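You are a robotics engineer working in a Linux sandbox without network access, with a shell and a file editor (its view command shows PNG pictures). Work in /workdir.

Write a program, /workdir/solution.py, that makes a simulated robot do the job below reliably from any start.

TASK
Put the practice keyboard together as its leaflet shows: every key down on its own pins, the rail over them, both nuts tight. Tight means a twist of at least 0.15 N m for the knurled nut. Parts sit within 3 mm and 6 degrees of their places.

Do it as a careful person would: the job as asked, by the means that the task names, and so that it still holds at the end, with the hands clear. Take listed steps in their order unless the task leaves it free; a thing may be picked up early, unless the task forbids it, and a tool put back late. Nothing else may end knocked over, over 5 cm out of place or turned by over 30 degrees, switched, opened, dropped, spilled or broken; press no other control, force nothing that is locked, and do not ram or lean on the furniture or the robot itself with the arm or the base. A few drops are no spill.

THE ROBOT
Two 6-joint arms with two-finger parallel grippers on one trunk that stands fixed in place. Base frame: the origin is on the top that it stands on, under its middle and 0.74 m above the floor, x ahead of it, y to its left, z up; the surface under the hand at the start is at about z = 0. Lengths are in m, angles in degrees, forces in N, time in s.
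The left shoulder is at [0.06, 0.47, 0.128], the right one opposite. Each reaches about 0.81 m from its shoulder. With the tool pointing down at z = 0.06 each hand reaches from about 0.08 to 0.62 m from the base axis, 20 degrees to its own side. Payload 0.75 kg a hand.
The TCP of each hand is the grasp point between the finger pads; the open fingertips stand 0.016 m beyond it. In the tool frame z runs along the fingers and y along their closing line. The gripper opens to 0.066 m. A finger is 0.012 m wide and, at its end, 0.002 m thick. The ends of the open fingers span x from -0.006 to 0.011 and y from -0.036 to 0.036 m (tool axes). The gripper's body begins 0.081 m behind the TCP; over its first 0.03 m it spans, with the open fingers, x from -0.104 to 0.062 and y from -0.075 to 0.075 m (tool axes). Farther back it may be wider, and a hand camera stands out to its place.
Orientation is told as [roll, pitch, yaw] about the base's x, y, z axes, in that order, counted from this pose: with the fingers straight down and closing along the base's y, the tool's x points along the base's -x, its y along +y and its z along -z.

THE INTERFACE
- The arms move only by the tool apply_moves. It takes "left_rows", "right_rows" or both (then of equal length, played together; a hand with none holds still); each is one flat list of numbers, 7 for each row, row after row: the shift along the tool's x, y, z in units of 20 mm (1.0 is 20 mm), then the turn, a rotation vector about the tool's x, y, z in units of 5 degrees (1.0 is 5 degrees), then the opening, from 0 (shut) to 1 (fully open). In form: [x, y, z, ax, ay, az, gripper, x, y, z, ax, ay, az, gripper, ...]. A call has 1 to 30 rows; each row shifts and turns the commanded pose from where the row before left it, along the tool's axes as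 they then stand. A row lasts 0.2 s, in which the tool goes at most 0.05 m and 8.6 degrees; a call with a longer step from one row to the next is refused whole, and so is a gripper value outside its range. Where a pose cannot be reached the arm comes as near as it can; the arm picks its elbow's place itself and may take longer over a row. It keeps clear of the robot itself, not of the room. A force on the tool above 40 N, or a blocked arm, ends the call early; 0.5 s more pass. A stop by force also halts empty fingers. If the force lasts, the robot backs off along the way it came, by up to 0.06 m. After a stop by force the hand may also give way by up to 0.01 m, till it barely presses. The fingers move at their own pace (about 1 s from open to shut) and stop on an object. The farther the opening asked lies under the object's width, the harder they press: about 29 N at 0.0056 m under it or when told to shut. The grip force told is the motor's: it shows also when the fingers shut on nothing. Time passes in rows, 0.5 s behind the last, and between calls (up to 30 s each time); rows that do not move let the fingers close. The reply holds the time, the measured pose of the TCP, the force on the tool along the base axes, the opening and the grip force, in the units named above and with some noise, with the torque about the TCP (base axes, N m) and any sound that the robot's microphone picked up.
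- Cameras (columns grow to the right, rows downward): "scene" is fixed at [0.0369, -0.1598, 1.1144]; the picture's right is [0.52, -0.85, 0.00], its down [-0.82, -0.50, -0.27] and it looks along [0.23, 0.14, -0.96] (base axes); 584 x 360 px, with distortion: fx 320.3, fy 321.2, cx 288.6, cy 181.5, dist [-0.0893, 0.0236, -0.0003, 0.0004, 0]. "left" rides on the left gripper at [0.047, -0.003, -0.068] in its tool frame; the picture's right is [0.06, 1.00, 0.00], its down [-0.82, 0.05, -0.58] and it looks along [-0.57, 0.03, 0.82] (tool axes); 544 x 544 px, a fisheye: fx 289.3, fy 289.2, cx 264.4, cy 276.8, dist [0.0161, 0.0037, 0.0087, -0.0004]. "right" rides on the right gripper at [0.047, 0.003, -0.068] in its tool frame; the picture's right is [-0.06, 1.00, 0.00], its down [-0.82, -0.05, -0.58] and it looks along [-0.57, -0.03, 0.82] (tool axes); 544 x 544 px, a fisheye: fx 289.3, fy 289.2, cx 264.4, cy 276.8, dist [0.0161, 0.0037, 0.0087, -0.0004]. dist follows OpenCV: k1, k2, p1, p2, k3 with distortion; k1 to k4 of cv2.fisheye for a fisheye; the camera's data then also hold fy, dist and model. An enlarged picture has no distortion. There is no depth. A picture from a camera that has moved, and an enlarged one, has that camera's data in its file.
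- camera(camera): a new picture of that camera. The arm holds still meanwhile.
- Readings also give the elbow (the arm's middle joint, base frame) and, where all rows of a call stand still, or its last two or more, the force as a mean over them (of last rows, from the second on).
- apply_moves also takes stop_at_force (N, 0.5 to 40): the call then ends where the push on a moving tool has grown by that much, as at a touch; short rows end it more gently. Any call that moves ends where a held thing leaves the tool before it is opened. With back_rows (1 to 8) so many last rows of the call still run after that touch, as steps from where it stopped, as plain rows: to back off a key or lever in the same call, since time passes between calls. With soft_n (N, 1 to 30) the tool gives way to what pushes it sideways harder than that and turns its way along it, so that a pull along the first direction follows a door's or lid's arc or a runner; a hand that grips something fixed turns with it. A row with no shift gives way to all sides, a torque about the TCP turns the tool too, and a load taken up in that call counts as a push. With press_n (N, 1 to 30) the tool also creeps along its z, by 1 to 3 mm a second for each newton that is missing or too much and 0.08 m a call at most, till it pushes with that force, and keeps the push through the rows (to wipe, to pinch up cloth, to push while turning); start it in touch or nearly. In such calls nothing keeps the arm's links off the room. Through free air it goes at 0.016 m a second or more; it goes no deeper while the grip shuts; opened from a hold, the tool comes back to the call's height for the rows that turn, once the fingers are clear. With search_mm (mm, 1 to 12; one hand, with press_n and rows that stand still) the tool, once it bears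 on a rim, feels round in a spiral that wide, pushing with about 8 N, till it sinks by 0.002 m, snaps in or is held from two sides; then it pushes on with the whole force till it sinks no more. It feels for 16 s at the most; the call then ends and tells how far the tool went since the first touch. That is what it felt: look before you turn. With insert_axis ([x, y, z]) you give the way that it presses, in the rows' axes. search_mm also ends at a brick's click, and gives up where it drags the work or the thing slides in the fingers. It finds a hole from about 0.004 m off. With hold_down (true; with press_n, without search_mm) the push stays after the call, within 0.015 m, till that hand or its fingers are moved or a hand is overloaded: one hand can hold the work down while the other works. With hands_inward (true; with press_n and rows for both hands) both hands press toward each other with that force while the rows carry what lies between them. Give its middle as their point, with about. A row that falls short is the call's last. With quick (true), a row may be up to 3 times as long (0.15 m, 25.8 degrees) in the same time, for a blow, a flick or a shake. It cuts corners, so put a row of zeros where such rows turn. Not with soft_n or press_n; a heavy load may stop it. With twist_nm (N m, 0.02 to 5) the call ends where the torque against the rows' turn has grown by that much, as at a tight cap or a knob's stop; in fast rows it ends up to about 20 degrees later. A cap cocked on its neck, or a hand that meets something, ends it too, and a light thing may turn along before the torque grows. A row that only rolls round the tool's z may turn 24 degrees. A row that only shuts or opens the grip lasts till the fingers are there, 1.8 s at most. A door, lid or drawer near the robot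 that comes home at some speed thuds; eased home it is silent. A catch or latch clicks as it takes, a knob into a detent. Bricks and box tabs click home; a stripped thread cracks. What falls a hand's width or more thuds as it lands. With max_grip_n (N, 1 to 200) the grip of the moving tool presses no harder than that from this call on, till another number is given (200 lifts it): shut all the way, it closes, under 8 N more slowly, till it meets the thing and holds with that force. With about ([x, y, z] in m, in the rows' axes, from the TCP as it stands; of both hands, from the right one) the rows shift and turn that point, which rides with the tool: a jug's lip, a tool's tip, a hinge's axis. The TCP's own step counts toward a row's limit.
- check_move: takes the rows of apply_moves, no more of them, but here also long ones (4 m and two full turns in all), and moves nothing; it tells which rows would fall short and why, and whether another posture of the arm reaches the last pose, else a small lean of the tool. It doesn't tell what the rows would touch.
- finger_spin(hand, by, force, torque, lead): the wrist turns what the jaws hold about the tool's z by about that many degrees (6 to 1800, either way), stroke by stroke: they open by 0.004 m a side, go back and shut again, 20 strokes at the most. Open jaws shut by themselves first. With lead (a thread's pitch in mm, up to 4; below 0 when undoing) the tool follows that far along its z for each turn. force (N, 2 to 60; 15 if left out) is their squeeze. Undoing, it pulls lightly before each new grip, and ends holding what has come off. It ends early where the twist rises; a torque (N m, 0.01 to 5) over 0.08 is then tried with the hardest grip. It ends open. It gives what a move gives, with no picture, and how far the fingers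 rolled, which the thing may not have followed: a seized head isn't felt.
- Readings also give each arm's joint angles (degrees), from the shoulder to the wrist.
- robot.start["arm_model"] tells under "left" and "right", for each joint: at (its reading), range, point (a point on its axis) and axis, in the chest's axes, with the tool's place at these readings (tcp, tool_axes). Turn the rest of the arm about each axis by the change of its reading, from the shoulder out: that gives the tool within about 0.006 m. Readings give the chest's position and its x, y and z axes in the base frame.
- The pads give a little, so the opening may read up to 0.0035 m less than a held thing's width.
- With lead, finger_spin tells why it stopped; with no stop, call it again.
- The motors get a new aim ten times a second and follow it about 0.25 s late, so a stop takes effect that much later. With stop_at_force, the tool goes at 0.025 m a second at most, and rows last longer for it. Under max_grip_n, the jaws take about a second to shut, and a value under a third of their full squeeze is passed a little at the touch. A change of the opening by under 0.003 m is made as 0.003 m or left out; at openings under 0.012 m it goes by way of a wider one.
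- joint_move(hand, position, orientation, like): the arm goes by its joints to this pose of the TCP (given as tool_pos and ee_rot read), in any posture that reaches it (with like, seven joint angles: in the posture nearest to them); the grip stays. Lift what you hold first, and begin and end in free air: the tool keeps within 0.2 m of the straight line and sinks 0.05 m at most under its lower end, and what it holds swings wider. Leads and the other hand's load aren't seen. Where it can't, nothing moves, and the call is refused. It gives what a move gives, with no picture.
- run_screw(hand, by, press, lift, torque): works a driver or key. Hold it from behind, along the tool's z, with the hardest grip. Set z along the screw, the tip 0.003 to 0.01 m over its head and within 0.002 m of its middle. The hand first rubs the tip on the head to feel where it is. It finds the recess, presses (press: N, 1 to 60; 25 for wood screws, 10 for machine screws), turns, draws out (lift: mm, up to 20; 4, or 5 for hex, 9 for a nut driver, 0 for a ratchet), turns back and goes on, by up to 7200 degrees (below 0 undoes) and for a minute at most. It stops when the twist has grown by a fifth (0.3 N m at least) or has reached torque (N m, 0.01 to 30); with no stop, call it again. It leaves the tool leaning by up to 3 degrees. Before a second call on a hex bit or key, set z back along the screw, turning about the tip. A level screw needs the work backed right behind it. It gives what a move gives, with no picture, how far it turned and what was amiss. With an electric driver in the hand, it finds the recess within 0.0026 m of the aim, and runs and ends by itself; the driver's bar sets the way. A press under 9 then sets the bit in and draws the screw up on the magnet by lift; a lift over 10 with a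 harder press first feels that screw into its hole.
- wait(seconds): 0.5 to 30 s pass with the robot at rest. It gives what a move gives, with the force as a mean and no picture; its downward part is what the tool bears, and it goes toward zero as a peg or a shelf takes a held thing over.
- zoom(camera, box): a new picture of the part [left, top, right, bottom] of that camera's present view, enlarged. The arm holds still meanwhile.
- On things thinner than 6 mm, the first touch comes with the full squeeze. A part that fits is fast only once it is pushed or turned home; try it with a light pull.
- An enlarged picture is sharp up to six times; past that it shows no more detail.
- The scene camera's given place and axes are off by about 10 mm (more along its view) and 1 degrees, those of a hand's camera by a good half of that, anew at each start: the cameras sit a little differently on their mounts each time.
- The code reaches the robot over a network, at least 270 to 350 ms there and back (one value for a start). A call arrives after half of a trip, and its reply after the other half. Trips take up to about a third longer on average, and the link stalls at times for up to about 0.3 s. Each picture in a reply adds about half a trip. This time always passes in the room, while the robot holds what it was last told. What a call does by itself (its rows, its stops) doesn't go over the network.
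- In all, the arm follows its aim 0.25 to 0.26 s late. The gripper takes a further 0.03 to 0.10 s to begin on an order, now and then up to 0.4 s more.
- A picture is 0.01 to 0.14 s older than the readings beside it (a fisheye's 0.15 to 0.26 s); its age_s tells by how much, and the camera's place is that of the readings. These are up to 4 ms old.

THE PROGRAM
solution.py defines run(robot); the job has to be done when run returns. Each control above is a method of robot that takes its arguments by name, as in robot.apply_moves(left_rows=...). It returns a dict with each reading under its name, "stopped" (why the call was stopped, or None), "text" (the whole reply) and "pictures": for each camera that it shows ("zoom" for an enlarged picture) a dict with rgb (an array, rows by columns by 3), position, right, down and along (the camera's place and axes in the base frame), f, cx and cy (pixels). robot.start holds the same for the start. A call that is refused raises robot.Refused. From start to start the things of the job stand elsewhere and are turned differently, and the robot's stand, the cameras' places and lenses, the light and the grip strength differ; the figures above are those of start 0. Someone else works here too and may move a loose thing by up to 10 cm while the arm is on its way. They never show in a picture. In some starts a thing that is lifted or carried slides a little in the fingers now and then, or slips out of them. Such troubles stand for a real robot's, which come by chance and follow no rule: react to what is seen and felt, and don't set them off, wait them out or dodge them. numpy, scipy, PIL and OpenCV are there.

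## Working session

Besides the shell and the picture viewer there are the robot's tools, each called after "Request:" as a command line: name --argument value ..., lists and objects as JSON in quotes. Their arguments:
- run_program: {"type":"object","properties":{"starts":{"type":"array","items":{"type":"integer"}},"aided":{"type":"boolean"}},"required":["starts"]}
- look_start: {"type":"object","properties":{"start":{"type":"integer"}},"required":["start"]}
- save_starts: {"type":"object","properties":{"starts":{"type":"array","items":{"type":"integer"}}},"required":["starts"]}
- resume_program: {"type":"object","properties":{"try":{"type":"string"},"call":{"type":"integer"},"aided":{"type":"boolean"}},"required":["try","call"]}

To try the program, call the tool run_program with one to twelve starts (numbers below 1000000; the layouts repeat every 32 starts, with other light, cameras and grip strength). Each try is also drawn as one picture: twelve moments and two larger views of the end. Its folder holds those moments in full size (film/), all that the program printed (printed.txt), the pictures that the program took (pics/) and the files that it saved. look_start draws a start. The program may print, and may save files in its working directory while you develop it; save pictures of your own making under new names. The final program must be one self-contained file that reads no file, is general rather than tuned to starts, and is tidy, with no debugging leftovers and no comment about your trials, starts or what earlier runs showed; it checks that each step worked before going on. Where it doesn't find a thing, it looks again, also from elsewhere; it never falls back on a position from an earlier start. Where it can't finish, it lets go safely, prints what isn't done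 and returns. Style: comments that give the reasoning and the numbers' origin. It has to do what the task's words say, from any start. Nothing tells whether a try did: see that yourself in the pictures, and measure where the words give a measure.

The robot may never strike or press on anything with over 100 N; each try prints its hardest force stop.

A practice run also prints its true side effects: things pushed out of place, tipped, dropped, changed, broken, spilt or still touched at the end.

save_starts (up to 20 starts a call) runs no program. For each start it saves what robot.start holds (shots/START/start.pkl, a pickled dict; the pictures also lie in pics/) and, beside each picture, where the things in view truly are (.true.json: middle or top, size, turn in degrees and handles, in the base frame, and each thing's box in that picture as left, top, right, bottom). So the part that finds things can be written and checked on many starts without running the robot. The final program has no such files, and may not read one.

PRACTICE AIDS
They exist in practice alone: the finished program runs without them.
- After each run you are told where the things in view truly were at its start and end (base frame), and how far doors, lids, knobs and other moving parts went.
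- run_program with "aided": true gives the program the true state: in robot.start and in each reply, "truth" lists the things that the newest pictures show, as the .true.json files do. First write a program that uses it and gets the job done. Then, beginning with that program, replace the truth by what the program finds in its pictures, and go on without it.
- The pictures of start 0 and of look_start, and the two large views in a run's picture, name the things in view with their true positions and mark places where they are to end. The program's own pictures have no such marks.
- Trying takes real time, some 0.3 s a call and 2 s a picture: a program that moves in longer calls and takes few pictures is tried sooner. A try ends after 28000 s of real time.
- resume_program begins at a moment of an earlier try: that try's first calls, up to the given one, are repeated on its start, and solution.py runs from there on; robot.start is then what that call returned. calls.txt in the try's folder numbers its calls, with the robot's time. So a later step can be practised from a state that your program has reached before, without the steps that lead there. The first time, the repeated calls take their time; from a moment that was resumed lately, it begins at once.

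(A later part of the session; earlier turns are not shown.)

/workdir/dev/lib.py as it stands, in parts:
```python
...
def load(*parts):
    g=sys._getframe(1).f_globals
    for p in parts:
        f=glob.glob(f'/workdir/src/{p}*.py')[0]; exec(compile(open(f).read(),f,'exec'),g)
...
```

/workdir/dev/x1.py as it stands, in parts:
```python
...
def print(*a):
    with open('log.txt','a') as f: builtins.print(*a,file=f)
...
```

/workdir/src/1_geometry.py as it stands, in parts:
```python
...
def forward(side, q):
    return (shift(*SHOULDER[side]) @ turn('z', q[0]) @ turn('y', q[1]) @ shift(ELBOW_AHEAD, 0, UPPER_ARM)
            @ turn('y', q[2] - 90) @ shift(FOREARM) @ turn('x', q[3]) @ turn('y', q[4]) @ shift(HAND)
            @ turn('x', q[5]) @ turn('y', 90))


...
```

```bash
cd /workdir; for d in runs/019_*; do echo $d $(date -r $d/log.txt +%H:%M) $(tail -1 $d/calls.txt); done; ls shots | wc -l; ls pics | head; ls runs/*/pics 2>/dev/null | head; sed -n '/^rail/,$p' runs/019_start34/log.txt | cut -c1-190 | head -150
```

```text
runs/019_start32 00:12 865 1955.2 s apply_moves
runs/019_start33 23:27 223 592.2 s camera
runs/019_start34 23:58 744 1809.7 s apply_moves
runs/019_start36 00:03 720 1646.5 s apply_moves
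runs/019_start38 23:42 484 1353.2 s apply_moves
runs/019_start42 00:05 731 1803.5 s apply_moves
runs/019_start43 00:04 750 1721.8 s apply_moves
runs/019_start50 00:06 940 2152.3 s apply_moves
runs/019_start55 23:28 199 661.0 s camera
runs/019_start60 00:23 966 2330.8 s apply_moves
runs/019_start61 00:03 726 1832.9 s apply_moves
runs/019_start62 23:40 543 1297.3 s apply_moves
32
a.png
b.png
fr.png
lay0.png
lay1.png
m.png
m1.png
scenes0.png
scenes1.png
scenes2.png
rail left 0/90/-30/-12 (array([271.76,   4.93]), -76) t 900.8
  sight 135 0.90 [ 0.26 -1.04 -0.22 -0.25 -0.16 -0.01] 
  sight 136 0.58 [ 0.1   0.04 -1.27  0.43  0.07  0.19] 
  down 2.7 1.6 4.6
rail: the hand did not get to it
  review rail 0.89 [-0.02  1.22  0.61 -0.34 -0.5  -0.08]
rail left 0/90/-30/-12 (array([271.76,   4.93]), -76) t 1014.0
  sight 140 0.91 [-0.12 -1.45  0.54  0.09  0.43 -0.13] 
  sight 141 0.43 [-0.16 -0.03 -0.16 -0.09  0.15  0.06] 
  down 1.8 -0.6 4.0
  width 22.3 22
  held 142 0.46 7 [ 0.01 -0.   -0.33  0.03 -0.    1.02]
  held 143 0.94 1 [-0.11  0.01 -0.1  -0.1   0.04  0.09]
rail right 0/90/0/0 goal t 966.4
  sight 144 0.92 [ 0.97 -0.4  -0.5  -0.14  0.   -0.3 ] 
  sight 145 0.96 [ 0.02 -0.13 -0.23 -0.03  0.    0.07] 
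  down 1.0 1.0 2.2
  width 20.7 22
  held 146 0.99 1 [ 0.25  0.01 -0.01  0.15  0.02  0.12]
  held 147 0.91 1 [ 0.09  0.01  0.31 -0.18  0.01  0.08]
  bed 147 ['0.73'] [ 0.02 -0.41 -1.71 -0.42  0.22  0.14]
  held 148 0.98 1 [ 0.02 -0.01  0.06 -0.01  0.    0.01]
  bed 148 ['0.66'] [-0.04  0.15 -1.62 -0.51  0.24  0.05]
  settled [-0.05  0.52 33.65] ([0.348, -0.204, 0.087], 1, 92.0)
   rub 0 [-0.24  0.15 14.57] [-1.5, 0.9, 3.1]
   rub 0 [-0.02  1.04  8.39] [-0.2, 0.3, 3.0]
  held 149 0.91 1 [ 0.02  0.   -0.02 -0.08  0.01 -0.  ]
  bed 149 ['0.65'] [ 0.17  0.08 -1.57 -0.62  0.22  0.02]
  off [ 0.71 -0.32  8.33 -0.2  -0.13 -0.11] [-0.2, 0.3, 3.0] ([0.349, -0.204, 0.062], 1, 91.0)
  bed 150 ['0.65'] [-0.04  0.03 -1.51 -0.64  0.12 -0.04]
  SEATED 150 0.81 [ 0.65 -0.1   1.27 -0.16  0.05 -0.12] ([0.349, -0.204, 0.055], 0, 91.0)
nut right 0/0/0/0 goal t 1098.0
  sight 151 0.98 [ 0.56  0.07 -1.58 -0.    0.09  0.04] 
  sight 152 1.00 [-0.05  0.2  -0.19 -0.02  0.02 -0.  ] 
  down 0.2 -0.3 0.2
  width 22.3 23.5
  held 153 0.87 1 [ 0.52 -0.42 -0.35 -0.21 -0.12  0.  ]
  held 154 0.64 3 [-0.16  0.02  0.93 -0.12 -0.85  0.  ]
  bed 154 ['0.63'] [-0.61 -0.17 -1.3  -0.63 -0.2  -0.06]
  held 155 0.86 1 [ 0.3   0.07 -0.67 -0.07 -0.13  0.  ]
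  bed 155 ['0.60'] [ 0.18 -0.5  -1.34 -0.66 -0.19  0.03]
  settled [ 0.02  0.36 19.18] ([0.346, -0.095, 0.086], 1, 58.0)
  held 156 0.72 3 [ 0.12  0.02 -0.14 -0.02 -0.43  0.  ]
  bed 156 ['0.58'] [ 0.1   0.48 -1.67 -0.62 -0.22  0.07]
  off [ 0.74 -0.15  7.16 -0.01 -0.52  0.12] [1.7, 3.6, 8.4] ([0.345, -0.095, 0.074], 0, 58.0)
  bed 157 ['0.55'] [ 0.04 -0.01 -1.87 -0.54 -0.25 -0.09]
  SEATED 157 0.93 [ 0.5  -0.48  7.98  1.45  0.01  0.08] ([0.345, -0.095, 0.073], 0, 102.0)
tighten right 46 -1.0 t 1176.3
  bed 158 ['0.63'] [ 0.04 -0.3  -1.56 -0.58 -0.27  0.05]
   grip 22.1 [-1.03 -0.06  1.23] ([0.345, -0.095, 0.073], 0, 102.0)
   stroke 1216.9 q6 159 None [-0.14, 0.25, 0.03] [ 0.22 -1.25  4.2 ] ([0.345, -0.095, 0.072], 0, 147.0)
  bed 159 ['0.59'] [-0.19  0.47 -1.18 -0.49 -0.32  0.07]
   grip 22.1 [-0.8  -0.11  0.83] ([0.345, -0.095, 0.072], 0, 147.0)
   stroke 1244.5 q6 159 None [0.15, -0.07, 0.0] [-0.18 -1.01  3.89] ([0.345, -0.095, 0.071], 0, -168.0)
  bed 160 ['0.58'] [ 0.14 -0.05 -1.04 -0.49 -0.31 -0.01]
   grip 22.1 [-0.1  -0.2  -0.66] ([0.345, -0.095, 0.071], 0, -168.0)
   stroke 1268.1 q6 159 None [-0.14, 0.18, 0.07] [0.11 0.02 5.57] ([0.345, -0.095, 0.07], 0, -123.0)
  bed 161 ['0.60'] [-0.01 -0.06 -1.39 -0.48 -0.32  0.03]
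   grip 22.1 [-0.09 -0.03  0.55] ([0.345, -0.095, 0.07], 0, -123.0)
   stroke 1290.5 q6 160 None [0.14, 0.0, 0.03] [-0.3  -0.38  4.56] ([0.345, -0.095, 0.07], 0, -78.0)
  bed 162 ['0.61'] [ 0.05 -0.06 -1.25 -0.4  -0.33  0.14]
   grip 22.1 [-0.52 -0.05  1.54] ([0.345, -0.095, 0.07], 0, -78.0)
   stroke 1315.9 q6 159 None [-0.21, 0.22, 0.05] [ 1.87 -0.55  5.89] ([0.346, -0.095, 0.07], 0, -34.0)
  bed 163 ['0.61'] [-0.6   0.66 -1.5  -0.42 -0.31 -0.52]
   grip 22.1 [ 1.27 -0.29 -1.66] ([0.346, -0.094, 0.069], 0, -33.0)
   stroke 1337.7 q6 120 stopped in row 12 (right hand): the torque grew by the amount asked; the commanded pose is now the measured one [0.14, -0.01, -0.31] [0.28 0.62 6.68] ([0.346, -0.094,
  bed 164 ['0.59'] [-0.2   0.13 -1.41 -0.47 -0.23 -0.08]
   grip 22.8 [-1.66 -0.3   5.  ] ([0.346, -0.094, 0.068], 0, 51.0)
   twist [ 0.   -0.07 -0.    0.13  0.25  0.39  0.37]
   stroke 1358.9 q6 -146 None [-0.07, 0.11, 0.37] [-1.83 -0.64  0.69] ([0.346, -0.094, 0.068], 0, 48.0)
nut right 0/0/0/0 goal t 1362.4
  sight 165 0.97 [-0.35  0.2  -1.63 -0.01  0.11 -0.02] 
  sight 166 0.99 [-0.1   0.1  -0.1   0.01  0.02 -0.  ] 
  down -0.4 -0.1 0.2
  width 23.8 23.5
  held 167 0.83 3 [ 0.52 -0.39 -0.23 -0.43 -0.06  0.  ]
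  held 168 0.00 7 [-0.12  0.04 -0.04  0.   -0.02  0.  ]
  bed 168 ['0.00', '0.00', '0.00'] [ 1.17  0.   -0.01  0.    0.01  0.03]
nut: the bed is not to be made out
  held 169 0.36 7 [ 0.06 -0.04 -0.2   0.01  0.06 -0.  ]
  review nut 0.00 [0. 0. 0. 0. 0. 0.]
  bed 172 ['0.04', '0.05', '0.05'] [ 0.52 -0.65 -0.17  0.   -0.01 -0.26]
nut: the bed is not to be made out
  found nut 0.71 0.70 [225.78 652.38  -7.4 ] 0 0 err 760
nut left 0/0/0/0 (array([271.76,   4.93]), -76) t 1490.6
  sight 185 0.41 [-0.2   3.01 -0.54 -0.06  0.05  2.14] 
  sight 186 0.32 [-0.26  0.43 -0.61 -0.06  0.03 -0.  ] 
nut: it is not where it was
  found nut 0.49 0.80 [241.83 788.06   6.17] 0 0 err 891
nut left 0/0/0/0 (array([271.76,   4.93]), -76) t 1598.8
  sight 206 0.80 [ 0.96  1.15 -1.36  0.05  0.07 18.99] 
  sight 207 0.69 [ 0.79  0.73 -2.42  0.    0.21 -0.  ] 
  down 0.6 0.4 -0.3
  width 27.4 23.5
nut: the fingers closed to 27 mm
  found nut 0.45 0.76 [244.45 790.31   2.93] -2 0 err 893
nut left 0/0/0/0 (array([271.76,   4.93]), -76) t 1696.2
  sight 211 0.57 [-0.05 -0.19 -1.16 -0.04 -0.01 -0.29] 
  sight 212 0.57 [ 1.15  0.26 -1.81 -0.04  0.09 -0.  ] 
  down -0.1 0.2 -0.2
  width 29.9 23.5
nut: the fingers closed to 30 mm
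  found nut 0.54 0.73 [225.77 657.09 -10.11] 0 0 err 763
nut left 0/0/0/0 (array([271.76,   4.93]), -76) t 1757.7
  sight 216 0.39 [-0.01  0.29 -0.79 -0.02  0.05  0.3 ] 
nut: it is not where it was
  found nut 0.98 0.82 [373.72 390.53  -1.95] 0 0 err 490
nut left 0/0/0/0 (array([271.76,   4.93]), -76) t 1789.8
  sight 220 0.32 [-2.38  2.3  -0.72 -0.03  0.08  1.07] 
nut: it is not where it was
Stopped: too many tries. Not done: nut
```

```bash
cd /workdir; cat > dev/lg.py <<'E'
import sys; sys.path.insert(0,'dev')
from lib import *
load(1,2,3,4,5,6,7)
run=glob.glob(f'runs/{sys.argv[1]}')[0]; L=pickle.load(open(run+'/log.pkl','rb'))
for n in range(int(sys.argv[2]),int(sys.argv[3])+1):
    l=L[n]; print(n,l['side'],l['t'],'q',l['q'],'tool',forward(l['side'],l['q'])[:3,3],'w %.1f'%l['width'])
print(l['errors'])
E
python3 dev/lg.py 019_start34 163 176; grep -n -A14 "^6[0-9][0-9] 13[5-9]" runs/019_start34/calls.txt | head -40 | tr '\n' ';'; echo; python3 dev/lg.py 019_start33 54 67;  python3 dev/lg.py 019_start55 52 65
```

```text
163 right 1323.1 q [  52.55   25.36   81.98    1.64   72.23 -155.46] tool [341.6  -93.4   84.62] w 37.1
164 right 1346.0 q [  52.39   24.47   79.57    1.55   76.47 -155.5 ] tool [341.29 -96.24 104.07] w 37.1
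165 right 1380.8 q [-8.24 42.06 51.5   1.45 86.04 -3.12] tool [ 601.07 -543.23   92.64] w 66.0
166 right 1383.6 q [-8.36 44.54 56.74  1.64 78.71 -3.16] tool [ 602.12 -544.02   41.82] w 37.1
167 right 1392.0 q [-8.39 43.63 55.63  1.5  81.15 -3.07] tool [ 599.7  -544.43   56.28] w 23.8
168 right 1402.5 q [  30.88   -6.61  117.03    1.25   68.5  -156.03] tool [ 323.6  -307.67  128.68] w 23.8
169 right 1416.5 q [ 62.5   28.45  81.98   2.64  67.4  -28.86] tool [275.98 -36.77  59.37] w 23.6
170 right 1430.5 q [  63.96   28.44   57.65    0.91   94.35 -146.06] tool [273.58 -25.65 184.35] w 65.8
171 right 1443.8 q [ 79.38 -34.93 126.29 -14.41  53.52 104.07] tool [ 153.07 -190.38  242.76] w 65.8
172 right 1451.0 q [ 30.28   6.31  97.35  40.79  74.45 158.46] tool [ 343.19 -159.1   194.73] w 65.8
173 left 1466.9 q [ 21.43 -18.01 108.35  -1.16  97.95  19.51] tool [280.26 552.17 232.42] w 66.0
174 left 1470.4 q [ 19.96 -13.15 104.8   -9.1   73.56  17.77] tool [390.56 557.83 234.47] w 66.0
175 left 1475.0 q [-25.5   -9.61 101.81   3.37  74.47 -29.17] tool [384.79 327.6  228.33] w 66.0
176 left 1478.4 q [-27.28 -14.64 105.22  -8.36  96.93 -30.2 ] tool [274.05 327.19 234.5 ] w 66.0
[ -1.45   0.48  -0.62   3.68   0.23   1.2    1.44   3.85 -14.91   0.05  -0.07   0.01  -0.01  -1.12  -0.73]

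54 left 434.0 q [ -65.75   37.41   61.79   -1.5    84.24 -157.76] tool [266.31  -0.53  82.97] w 11.8
55 left 449.4 q [ -65.97   40.01   60.03   -1.09   85.24 -157.71] tool [266.49  -2.4   68.46] w 11.8
56 left 464.0 q [-86.7    3.45 124.37  -3.48  30.69  -1.73] tool [76.11 82.51 54.36] w 11.8
57 left 478.6 q [ -80.19   -0.86   93.95  -11.43   83.89 -127.51] tool [ 83.46 103.29 217.28] w 65.4
58 left 495.3 q [-155.42   -0.93  116.03   41.72   95.51   35.79] tool [-108.7   247.35  175.53] w 65.4
59 left 503.8 q [-123.19   33.18   52.78   27.41  120.09  -22.33] tool [-105.65   71.46  207.68] w 65.4
60 left 506.8 q [-117.22   26.13   65.03   28.36  112.73  -19.94] tool [-47.5   69.74 204.64] w 65.4
61 left 517.4 q [-145.39   11.05  106.36    5.5    66.74 -106.12] tool [-233.07  246.36   74.62] w 65.4
62 left 524.4 q [-102.57  -10.41  119.21  -29.43   70.5   -28.35] tool [-95.26 198.67 160.55] w 65.4
63 left 536.1 q [-163.97   51.09   42.6    21.98  116.07  140.61] tool [-375.05  275.18   90.51] w 65.4
64 left 557.1 q [-175.29   56.48   54.07   11.48  104.77   60.07] tool [-385.11  394.73  -20.52] w 65.4
65 left 570.4 q [-169.02   26.5    97.95   -8.56   51.45  100.95] tool [-385.99  407.16    2.53] w 65.4
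66 left 579.8 q [-133.19   34.07   75.34  -37.88   91.69   -2.91] tool [-332.15  231.35   96.9 ] w 65.4
67 left 591.9 q [-175.28    0.33  129.74   -9.23   26.54 -174.14] tool [-310.8   453.72   52.24] w 65.4
[ 0.05  0.56  0.05  3.92  1.34  0.27  1.1   2.07 -1.74  0.06  0.23  0.16  0.   -2.12  1.53]
52 left 488.8 q [-43.44   6.13 120.11  10.44  56.59 -13.36] tool [316.7  268.48  45.43] w 26.6
53 left 502.0 q [-42.53  -0.62 105.28   2.73  80.06 107.06] tool [309.65 253.71 153.99] w 65.9
54 left 508.9 q [-122.3   -54.52  140.5    43.6   100.84   10.77] tool [141.18 345.28 227.45] w 65.9
55 left 523.0 q [   2.68   -7.15  107.46  -28.32   91.35 -116.86] tool [344.94 388.54 207.42] w 65.9
56 left 550.0 q [  1.26   0.79 109.61  10.7   68.87   7.62] tool [407.68 512.22 126.02] w 65.9
57 left 563.6 q [ -9.41   0.17  95.96  10.51  80.9  159.89] tool [430.34 445.06 199.76] w 65.9
58 left 579.1 q [ 52.39  -0.99  98.22 -36.48 101.05  13.1 ] tool [331.84 631.91 239.79] w 65.9
59 left 595.8 q [-51.2  -62.34 147.16  43.95  70.28 175.15] tool [249.43 442.61 218.51] w 65.9
60 left 629.0 q [-59.25 -22.26 128.39  54.41  93.73  39.42] tool [293.83 393.89 237.12] w 65.9
61 left 637.4 q [-60.52 -32.9  136.7   47.94  69.84  35.01] tool [287.11 351.08 202.37] w 65.9
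62 left 644.1 q [-84.72 -33.79 156.81  50.67  80.5   -0.62] tool [220.32 390.6  124.44] w 65.9
63 left 650.8 q [-41.56 -39.67 148.07  84.47  63.26  24.59] tool [341.5  457.68 257.65] w 65.9
64 left 655.2 q [-13.13 -40.43 144.06 160.05   6.14 -11.39] tool [392.78 399.87 297.14] w 65.9
65 left 660.8 q [-56.34 -26.23 117.38  -5.33  33.25 166.77] tool [265.24 143.43 305.14] w 65.9
[ 0.69  0.07 -0.28 -3.27 -1.42  1.91  3.79 -1.02 -1.9  -0.23  0.    0.08  0.01  0.27  0.51]
```

View /workdir/runs/019_start34/film.png

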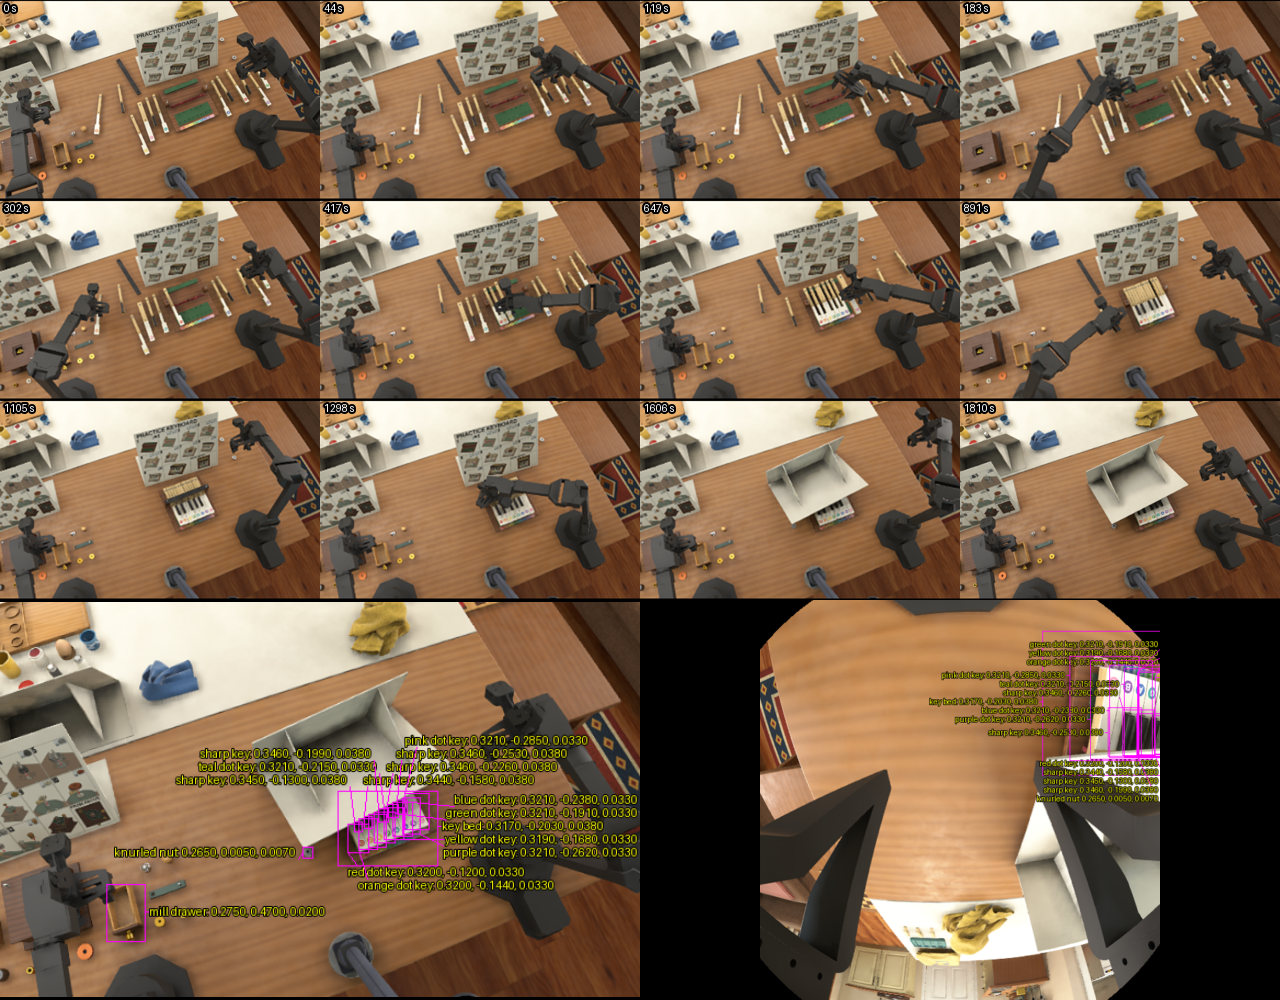

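```bash
cd /workdir; python3 - <<'E'
import sys; sys.path.insert(0,'dev')
from lib import *
for st in (32,33,34,36,38,42,43,50,55,60,61,62):
    S=pickle.load(open(f'runs/019_start{st}/states.pkl','rb'))[0]; f=S['feet']; br=np.flatnonzero(np.diff(f[:,1])>20)+1
    print(st,S['bed'][:2,3].round(),[(g[0].round().tolist(),g[len(g)//2].round().tolist(),g[-1].round().tolist()) for g in np.split(f,br)])
E
sed -n '/^red/,/^orange/p' runs/019_start38/log.txt | cut -c1-170 | head -24; echo ...;  grep -n -A22 "^green: " runs/019_start38/log.txt | cut -c1-150; echo ...; sed -n '/^pink/,$p' runs/019_start38/log.txt | cut -c1-150
```

```text
32 [304. -20.] [([516.0, -238.0], [612.0, -22.0], [608.0, 200.0]), ([550.0, 644.0], [514.0, 722.0], [608.0, 794.0])]
33 [247.  -5.] [([526.0, -204.0], [520.0, 12.0], [558.0, 228.0]), ([616.0, 644.0], [616.0, 674.0], [616.0, 704.0])]
34 [ 314. -204.] [([572.0, -358.0], [492.0, -184.0], [596.0, -10.0]), ([590.0, 432.0], [534.0, 618.0], [560.0, 798.0])]
36 [311. -19.] [([514.0, -234.0], [512.0, -6.0], [610.0, 216.0]), ([512.0, 636.0], [510.0, 714.0], [616.0, 792.0])]
38 [ 298. -152.] [([598.0, -344.0], [512.0, -134.0], [516.0, 76.0]), ([550.0, 720.0], [550.0, 762.0], [608.0, 798.0])]
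42 [269. -30.] [([578.0, -218.0], [514.0, 4.0], [552.0, 226.0])]
43 [ 297. -230.] [([530.0, -436.0], [516.0, -214.0], [610.0, 8.0]), ([512.0, 436.0], [510.0, 616.0], [508.0, 796.0])]
50 [ 288. -121.] [([600.0, -334.0], [520.0, -124.0], [518.0, 80.0]), ([604.0, 756.0], [604.0, 780.0], [604.0, 798.0])]
55 [ 300. -132.] [([590.0, -342.0], [518.0, -132.0], [520.0, 78.0]), ([566.0, 520.0], [524.0, 658.0], [564.0, 796.0])]
60 [320. -17.] [([526.0, -234.0], [522.0, -138.0], [612.0, -42.0]), ([618.0, 8.0], [582.0, 56.0], [590.0, 98.0])]
61 [250. -40.] [([528.0, -240.0], [522.0, -12.0], [618.0, 210.0]), ([514.0, 636.0], [514.0, 714.0], [618.0, 786.0])]
62 [ 341. -221.] [([600.0, -434.0], [496.0, -206.0], [560.0, 22.0]), ([516.0, 436.0], [514.0, 616.0], [512.0, 796.0])]
red right -18/90/0/0 goal t 138.2
  sight 30 0.95 [-0.51  0.21 -1.62 -0.22  0.01 -0.43] 0.98
  sight 31 0.45 [ 2.61 -0.04  0.95  0.13 -0.19 -0.06] -0.56
red: stopped in row 5 (right hand): the force on the tool passed its limit at 52 N (the readings are from after the stop); the commanded pose is now the measured one
  review red 0.20 [-0.3  -1.88 -0.94 -0.14  0.39 -0.17]
  review green 0.85 [ 0.41  0.86 -1.46 -0.65 -0.44  0.1 ]
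  review blue 0.82 [-0.18 -0.41 -1.44 -0.65  0.64  0.15]
  review purple 0.69 [ 0.53 -0.9  -2.46  1.04 -0.06  0.36]
  review sharp 0.62 [ 0.05 -0.74 -1.31 -0.7  -0.28  0.18]
  review sharp 0.64 [-0.14  0.49 -2.53 -0.46 -0.33 -0.04]
  found red 2.12 0.67 [ 330.54 -402.99   -1.69] -94 0 err 7
red right -18/90/0/0 goal t 287.8
  sight 35 1.00 [ 0.36  0.   -1.64 -0.37  0.01 -0.05] 0.96
  sight 36 1.00 [-0.2   0.23 -0.19  0.06  0.01 -0.01] 0.97
  down 0.3 0.3 0.5
  width 12.1 13
  held 37 0.98 1 [-0.23 -0.06  0.07  0.54  0.02  0.27]
  held 38 0.77 3 [-0.02 -0.04  0.15 -0.11  0.03 -0.04]
  bed 38 ['0.57'] [ 0.97  0.24  0.01 -0.08  0.09  0.1 ]
  held 39 0.82 3 [-0.01 -0.02 -0.11 -0.01  0.03  0.  ]
  bed 39 ['0.50'] [-1.03 -0.07 -0.14 -0.07  0.09 -0.05]
  settled [ 0.91  0.69 27.64] ([0.299, -0.066, 0.063], 0, -85.0)
  held 40 0.88 1 [-0.01  0.    0.04 -0.16  0.05 -0.07]
  bed 40 ['0.41', '0.40'] [ 0.15 -0.05 -0.03 -0.05  0.09 -0.05]
...
97:green: stopped in row 3 (right hand): the held thing left the tool; the commanded pose is now the measured one
98-  review green 0.18 [-1.86 -0.59  3.49  0.95 -2.55  2.42]
99-  review purple 0.87 [-0.32  0.99  0.13 -1.55 -0.07  0.07]
100-  review sharp 0.69 [ 0.49 -0.51  0.02  0.08 -0.65  0.04]
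101-  review sharp 0.72 [ 0.13 -0.   -2.2  -0.49 -0.07  0.09]
102-  found green 2.43 0.95 [ 307.73 -543.63   -1.9 ] -89 0 err 8
103-green right -18/90/0/0 goal t 597.9
104-  sight 70 1.00 [-0.75  0.01 -1.58 -0.43  0.   -0.04] 0.93
105-  sight 71 0.99 [-0.1   0.04 -0.25  0.1   0.03  0.  ] 0.96
106-  down -0.9 0.9 -0.2
107-  width 11.5 12.3
108-  held 72 0.98 1 [-0.25  0.99 -0.4   0.44  0.01  0.41]
109-  held 73 0.80 3 [-0.12 -0.06  0.31 -0.19  0.   -0.05]
110-  bed 73 ['0.65'] [-0.13  0.12 -0.64  0.03 -0.31  0.03]
111-  held 74 0.86 1 [ 0.06  0.01 -0.14  0.09 -0.01 -0.02]
112-  bed 74 ['0.65'] [-0.12 -0.02 -0.19  0.01 -0.31 -0.01]
113-  settled [ 0.03  0.2  27.37] ([0.304, -0.135, 0.063], 0, -86.0)
114-  held 75 0.96 1 [-0.   -0.01  0.01 -0.04 -0.   -0.03]
115-  bed 75 ['0.61'] [ 0.   -0.05 -0.29  0.03 -0.44  0.01]
116-  off [ 0.45 -0.44 10.61  0.01  0.15 -0.11] [0.8, 1.4, 2.4] ([0.304, -0.136, 0.046], 0, -86.0)
117-  bed 76 ['0.59'] [-0.16  0.02  0.02  0.08 -0.36 -0.01]
118-  SEATED 76 0.95 [-0.36 -0.06 -1.4  -0.43  0.05  0.28] ([0.304, -0.135, 0.033], 0, -86.0)
119-teal right -18/90/20/0 goal t 653.0
...
pink left -18/90/0/0 (array([102.66,  51.98]), 71) t 493.8
  sight 98 1.00 [-0.24  0.05 -0.99 -0.04 -0.01  0.1 ] 0.94
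  sight 99 1.00 [ 0.01  0.07 -0.03 -0.12 -0.02 -0.01] 0.70
  down 0.8 0.3 0.8
  width 21.4 22.4
  held 100 0.97 1 [-0.28  0.85  0.2   0.05 -0.02 -0.48]
pink: stopped in row 20 (left hand): the held thing left the tool; the commanded pose is now the measured one
  review pink 0.04 [ 1.2  -1.14 -1.69 -0.37 -0.02 -0.02]
  review sharp 0.72 [-0.25 -1.13 -2.23 -0.59 -0.08  0.31]
  found pink 1.79 0.65 [275.97  90.55  24.69] 103 90 err 5
FREE pink left 90 30 0.0 True
  sight 104 0.67 [ 0.68  1.18 -0.71 -0.28 -0.1   0.04] 0.70
  sight 105 0.78 [-0.13  1.08  0.99 -0.66  0.07 -0.12] 0.70
  down 0.2 0.8 -0.5
  width 15.1 18
pink: the fingers closed to 15 mm
  review sharp 0.66 [-0.72 -1.17  0.47 -0.   -0.26  0.12]
  found pink 1.74 0.62 [274.31  90.39  26.63] 96 90 err 5
FREE pink left 90 30 0.0 True
  sight 109 0.66 [ 0.64 -0.18 -1.49  0.09 -0.55  0.14] 0.70
  sight 110 0.81 [ 0.3   0.44  0.9  -0.79  0.04 -0.11] 0.70
  down 0.8 -0.0 0.1
  width 15.3 18
pink: the fingers closed to 15 mm
  review sharp 0.62 [-0.31 -0.08 -1.31 -0.09 -0.58 -0.25]
  found pink 1.80 0.60 [276.5   91.75  30.05] 97 90 err 5
FREE pink left 90 30 0.0 True
  sight 114 0.56 [ 1.45  0.58 -0.49  0.02 -0.53  0.04] 0.70
  sight 115 0.71 [ 0.76 -0.49  0.96 -0.52 -0.01 -0.02] 0.70
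  down 0.7 0.7 0.1
  width 15.5 18
pink: the fingers closed to 16 mm
  review sharp 0.67 [-1.02 -0.81  1.15  0.12  0.12  0.04]
  found pink 1.88 0.73 [259.62 102.36  27.16] -104 270 err 4
FREE pink left 270 30 0.0 True
  sight 119 0.83 [ 0.54  0.88  0.47  0.36 -0.    0.19] 0.70
  sight 120 0.81 [-0.51  0.76 -0.29 -0.21 -0.03  0.11] 0.70
  down 0.3 -0.2 0.2
  width 15.5 18
pink: the fingers closed to 16 mm
  review sharp 0.67 [-0.37  0.12 -0.48  0.08  0.14 -0.  ]
  found pink 1.86 0.67 [267.   110.44  26.35] 101 90 err 5
FREE pink left 90 60 0.0 True
  sight 124 0.91 [-1.52  2.28 -0.5  -0.41 -0.07  0.23] 0.70
  sight 125 1.00 [-1.35  0.27 -0.19  0.11 -0.03  0.2 ] 0.70
  down 0.4 0.3 0.5
  width 17.1 18
  held 126 0.88 1 [-0.69 -0.58 -0.53 -0.13 -0.03  0.08]
  held 127 0.37 7 [-0.04 -0.   -0.1   0.2  -0.    0.29]
  taker 128 0.71 [ 1.69 -1.76 -1.21 -0.11  0.13  0.09]
  taker 129 0.56 [ 0.13 -0.2  -0.28 -0.09  0.01 -0.01]
  down -1.9 -0.7 -1.2
  width 21.2 22.4
  held 130 0.38 7 [-0.08  0.25 -0.18  0.06  0.   -0.61]
  held 131 0.74 3 [ 0.03  1.24  0.12  0.1  -0.    0.04]
pink right -18/90/0/0 goal t 1242.5
  sight 132 0.77 [ 0.22 -0.94 -1.06  0.21  0.02  0.08] 0.20
pink: it is not where it was
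  review sharp 0.73 [-0.01 -0.72  0.38 -0.01 -0.55 -0.09]
  bed 133 ['0.61'] [ 0.24 -0.11 -2.07 -0.16  0.24  0.26]
  found pink 2.05 0.76 [289.37   7.51  16.67] 91 180 err 4
FREE pink left 180 15 0.0 True
  sight 136 0.82 [ 0.09  0.19  0.7  -0.06 -0.02 -0.06] 0.70
  sight 137 0.66 [ 0.32  0.86 -0.05 -0.08  0.   -0.02] 0.70
  down -0.5 0.4 -1.6
  width 21.2 22.4
  held 138 0.91 1 [ 0.48  0.   -0.24 -0.63  0.    0.02]
  held 139 0.33 7 [ -0.24  -0.61   5.14 -19.99  -0.31  -1.82]
  taker 140 0.05 [ 0.07 -0.19  5.22  0.22 -0.04 -0.  ]
pink: the other hand does not see it
Stopped: too many tries. Not done: pink, sharp, sharp, sharp, sharp, sharp, rail, nut, nut
  held 141 0.57 3 [-0.18  0.5  -0.84 14.46  0.19  1.34]
```

```bash
cd /workdir; grep -B7 -A8 "^sharp: " runs/019_start50/log.txt | cut -c1-150; echo ...; sed -n '/^nut/,$p' runs/019_start50/log.txt | grep -v "^  bed\|^  held" | cut -c1-175 | sed 's/stopped in row [0-9]* (\(left\|right\) hand): the torque grew by the amount asked; the commanded pose is now the measured one/TWIST/' | head -100
```

```text
  SEATED 121 0.52 [-0.31 -1.09 -0.73  0.99  0.29  1.16] ([0.315, -0.144, 0.038], 0, -88.0)
sharp left 45/90/20/0 (array([139.63,  57.01]), -15) t 651.9
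  sight 122 0.80 [ 2.08  0.22 -0.78 -0.15  0.02 -0.48] 
  sight 123 0.73 [ 0.14 -0.04 -0.82 -0.17  0.1   0.1 ] 
  down -0.0 -0.2 0.5
  width 10.6 11.5
  held 124 0.68 3 [ 0.47  0.05  0.93 -1.05  0.04  0.52]
sharp: stopped in row 9 (left hand): the held thing left the tool; the commanded pose is now the measured one
  review sharp 0.04 [-0.45  0.18 -0.66 -0.02 -0.03 -0.38]
  review rail 0.77 [-0.98  0.82 -2.03  0.24  0.07 -0.08]
  found sharp 0.95 0.71 [519.94 180.07   2.33] 25 0 err 4
sharp left -20/90/20/0 (array([139.63,  57.01]), -15) t 944.8
  sight 128 0.85 [ 0.9   0.34  0.36 -0.08 -0.29 -0.28] 
  sight 129 0.88 [-0.39 -0.22  0.2  -0.16  0.06  0.12] 
  down 0.4 -0.0 -0.2
  width 9.9 10
...
nut right 0/90/0/0 goal t 1146.9
  sight 150 0.99 [ 0.9   0.7  -0.64  0.04 -0.05  0.01] 
  sight 151 0.98 [ 0.09  0.39  0.51  0.12 -0.03  0.  ] 
  down -0.2 0.8 1.2
  width 22.3 23.5
nut: stopped in row 6 (right hand): the held thing left the tool; the commanded pose is now the measured one
  review nut 0.05 [ 2.62 -2.18 -0.18  0.11  0.03 -0.  ]
  review nut 0.92 [ 1.08 -0.07  0.43 -0.19 -0.48  0.  ]
  found nut 1.59 0.98 [ 474.96 -363.37    0.2 ] 0 0 err 99
nut right 0/90/0/0 goal t 1201.9
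  sight 155 0.99 [ 0.07  0.92 -0.17  0.05 -0.07  0.01] 
  sight 156 1.00 [ 0.26  0.08  0.15  0.08 -0.03  0.  ] 
  down -0.1 -0.7 -0.9
  width 22.3 23.5
  settled [ 1.13  1.44 16.24] ([0.571, -0.387, 0.007], 0, 102.0)
   rub 1 [-0.5   0.12 10.68] [4.7, 8.7, 1.7]
   rub 0 [-0.5   0.23  6.81] [-6.4, -10.2, 2.3]
  off [ 0.49  1.27  7.9   8.6  -0.27  0.12] [-6.4, -10.2, 2.3] ([0.571, -0.387, 0.007], 0, 102.0)
  RETRY
  settled [-1.53 -0.15 20.4 ] ([0.571, -0.387, 0.007], 0, 102.0)
   rub 1 [-0.71  0.27  9.37] [6.2, 12.0, -3.4]
  off [ 0.49  2.99 11.25 19.47 -0.66 -0.6 ] [6.2, 12.0, -3.4] ([0.571, -0.387, 0.007], 0, 102.0)
  RETRY
  settled [-0.49  0.27 19.92] ([0.571, -0.387, 0.007], 0, 102.0)
   rub 1 [ 0.89 -0.92 11.25] [3.3, 8.8, -1.8]
   rub 0 [ 0.21 -0.86  6.37] [-1.1, -0.6, 7.9]
  off [ 0.13  0.33  6.3  -0.06 -0.25 -0.24] [-1.1, -0.6, 7.9] ([0.571, -0.387, 0.007], 0, 102.0)
  SEATED 165 0.99 [-0.    0.89  6.74  0.33 -0.03  0.06] ([0.571, -0.387, 0.007], 0, 102.0)
tighten left 46 -1.0 t 1103.2
   grip 23.0 [-0.43 -0.19  4.46] ([0.571, -0.387, 0.007], 0, 102.0)
   stroke 1343.5 q6 155 None [0.09, 0.13, -0.02] [ 1.23 -2.69 10.36] ([0.571, -0.387, 0.007], 0, 102.0)
   grip 5.3 [-0.48 -0.12 -0.75] ([0.571, -0.387, 0.007], 0, 102.0)
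   stroke 1354.2 q6 -160 None [0.01, -0.01, -0.04] [0.07 0.54 6.75] ([0.571, -0.387, 0.007], 0, 102.0)
   grip 5.3 [ 0.13 -0.12 -0.86] ([0.571, -0.387, 0.007], 0, 102.0)
   stroke 1362.1 q6 -160 None [0.17, 0.04, -0.01] [ 0.15 -0.16  6.86] ([0.571, -0.387, 0.007], 0, 102.0)
   grip 5.3 [ 0.02 -0.26  5.25] ([0.571, -0.387, 0.007], 0, 102.0)
   stroke 1372.0 q6 -160 None [0.1, 0.14, 0.01] [0.24 0.07 0.75] ([0.571, -0.387, 0.007], 0, 102.0)
nut: it does not come tight
  review nut 0.00 [-0.82 -0.87 -0.72 -0.02 -0.01  0.  ]
nut right 0/-120/20/0 goal t 1414.1
  sight 173 1.00 [-0.01  0.18  0.48  0.15  0.52 -0.  ] 
  sight 174 1.00 [ 0.19 -0.07  0.38 -0.05  0.05  0.  ] 
  down 0.6 0.6 -1.0
  width 23.9 23.5
  settled [ 2.03  0.52 19.3 ] ([0.315, -0.015, 0.086], 1, 87.0)
  off [-0.49 -0.61  8.62 -0.52  0.58  0.11] [0.8, 1.0, 2.0] ([0.314, -0.014, 0.075], 1, 88.0)
  SEATED 179 1.00 [-0.79 -0.22  6.82  0.24 -0.01 -0.09] ([0.314, -0.013, 0.074], 0, -18.0)
tighten left 46 -1.0 t 1386.8
   grip 22.3 [-0.71 -0.31  3.66] ([0.314, -0.013, 0.074], 0, -18.0)
   stroke 1510.9 q6 155 None [0.09, 0.06, 0.01] [0.02 0.19 3.54] ([0.314, -0.014, 0.074], 0, 27.0)
   grip 22.3 [ 1.49 -0.49  0.65] ([0.314, -0.013, 0.073], 0, 28.0)
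   stroke 1526.5 q6 -99 TWIST [-0.02, 0.1, -0.04] [-2.39  0.53  5.45] 
   grip 23.7 [-0.53  0.03  2.94] ([0.313, -0.012, 0.073], 0, -33.0)
   twist [0.   0.05 0.05 0.07 0.02 0.04 0.05 0.01 0.03 0.02 0.04 0.02 0.07]
   stroke 1552.4 q6 -137 None [0.05, 0.1, 0.07] [0.02 0.51 3.06] ([0.313, -0.012, 0.073], 0, -56.0)
   grip 22.5 [ 1.11 -0.8  -1.06] ([0.313, -0.012, 0.073], 0, -56.0)
   stroke 1575.4 q6 155 None [-0.02, 0.09, 0.05] [ 1.83 -0.31  5.87] ([0.313, -0.012, 0.072], 0, -14.0)
   grip 22.3 [-1.8  -0.3   1.95] ([0.313, -0.012, 0.072], 0, -16.0)
   stroke 1598.7 q6 154 None [-0.07, 0.11, 0.05] [-0.48  1.19  4.25] ([0.313, -0.013, 0.071], 0, 28.0)
   grip 22.3 [-1.28 -0.01  1.85] ([0.313, -0.012, 0.071], 0, 28.0)
   stroke 1624.1 q6 155 None [0.18, 0.03, 0.05] [-0.52  1.01  3.25] ([0.313, -0.013, 0.07], 0, 73.0)
   grip 22.3 [ 0.3  -0.22  0.14] ([0.313, -0.013, 0.07], 0, 73.0)
   stroke 1640.0 q6 -128 TWIST [-0.09, 0.03, -0.02] [-0.11 -0.19  5.75]
   grip 23.7 [ 0.31 -0.06  0.74] ([0.313, -0.013, 0.07], 0, 41.0)
   twist [0.   0.06 0.03 0.06 0.06 0.05 0.06 0.01 0.04 0.01 0.05 0.04 0.  ]
   stroke 1661.8 q6 -137 None [0.02, 0.09, 0.0] [-0.02 -0.39  5.16] ([0.313, -0.013, 0.07], 0, 17.0)
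   grip 22.5 [ 1.5  -0.16 -1.46] ([0.313, -0.013, 0.07], 0, 20.0)
   stroke 1684.9 q6 155 None [-0.27, -0.09, 0.03] [ 1.82 -0.84  5.56] ([0.313, -0.013, 0.069], 0, 72.0)
   grip 22.3 [-1.61 -0.11  3.35] ([0.313, -0.013, 0.069], 0, 72.0)
   stroke 1706.6 q6 155 None [0.04, 0.1, 0.02] [-1.37  1.09  4.05] ([0.313, -0.013, 0.07], 1, 117.0)
   grip 22.3 [0.25 0.06 1.44] ([0.312, -0.012, 0.068], 0, 117.0)
   stroke 1721.0 q6 -77 stopped in row 13 (left hand): the held thing left the tool; the commanded pose is now the measured one [-0.14, -0.04, 0.05] [-14.75  -6.45   7.25] ([0
   grip 22.3 [ 0.86 -0.09 -2.26] ([0.312, -0.011, 0.068], 0, 77.0)
   twist [ 0.    0.27  0.32  0.28  0.27  0.29  0.29  0.26  0.01 -0.01]
   stroke 1742.4 q6 -142 None [0.02, 0.02, -0.01] [-1.5  -5.71  7.98] ([0.312, -0.011, 0.068], 0, 75.0)
  found nut 0.83 0.82 [224.49 754.82  -6.8 ] 0 0 err 773
nut left 0/30/0/0 (array([111.8 , -61.41]), 0) t 1778.0
  sight 204 0.51 [-4.06  1.39 -0.63 -0.03 -0.02  6.48] 
  sight 205 0.29 [-0.42 -3.61  0.12  0.    0.04 -0.  ] 
nut: it is not where it was
  found nut 0.67 0.72 [221.63 757.4  -12.35] 1 0 err 778
nut left 0/30/0/0 (array([111.8 , -61.41]), 0) t 1842.4
  sight 209 0.45 [ 1.68  0.44 -0.99 -0.02  0.05  0.03] 
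  sight 210 0.72 [ 0.9   0.46 -0.28 -0.07  0.02  0.  ] 
  down 0.7 -0.9 10.2
nut: the hand did not get to it
  review nut 0.74 [-1.83  0.52  1.21 -0.07  0.02  0.  ]
nut left 0/30/0/0 (array([111.8 , -61.41]), 0) t 1900.2
  sight 214 0.61 [ 1.13 -0.89 -0.93 -0.07  0.1  -0.14] 
  sight 215 0.95 [ 0.51  0.46 -0.12 -0.03  0.02  0.  ] 
  down 0.1 -1.0 10.4
nut: the hand did not get to it
  review nut 0.64 [-1.85 -0.71  0.27  0.18  0.22  0.  ]
nut left 0/30/0/0 (array([111.8 , -61.41]), 0) t 1969.4
  sight 219 0.69 [ 0.99  0.67 -0.33 -0.05  0.06 -0.  ] 
  sight 220 0.91 [ 1.1  -0.04 -0.03 -0.01  0.02 -0.  ] 
  down 1.9 0.1 10.2
nut: the hand did not get to it
  review nut 0.62 [-1.86 -1.42  0.42  0.19  0.02 -0.  ]
nut left 0/30/0/0 (array([111.8 , -61.41]), 0) t 2018.9
```

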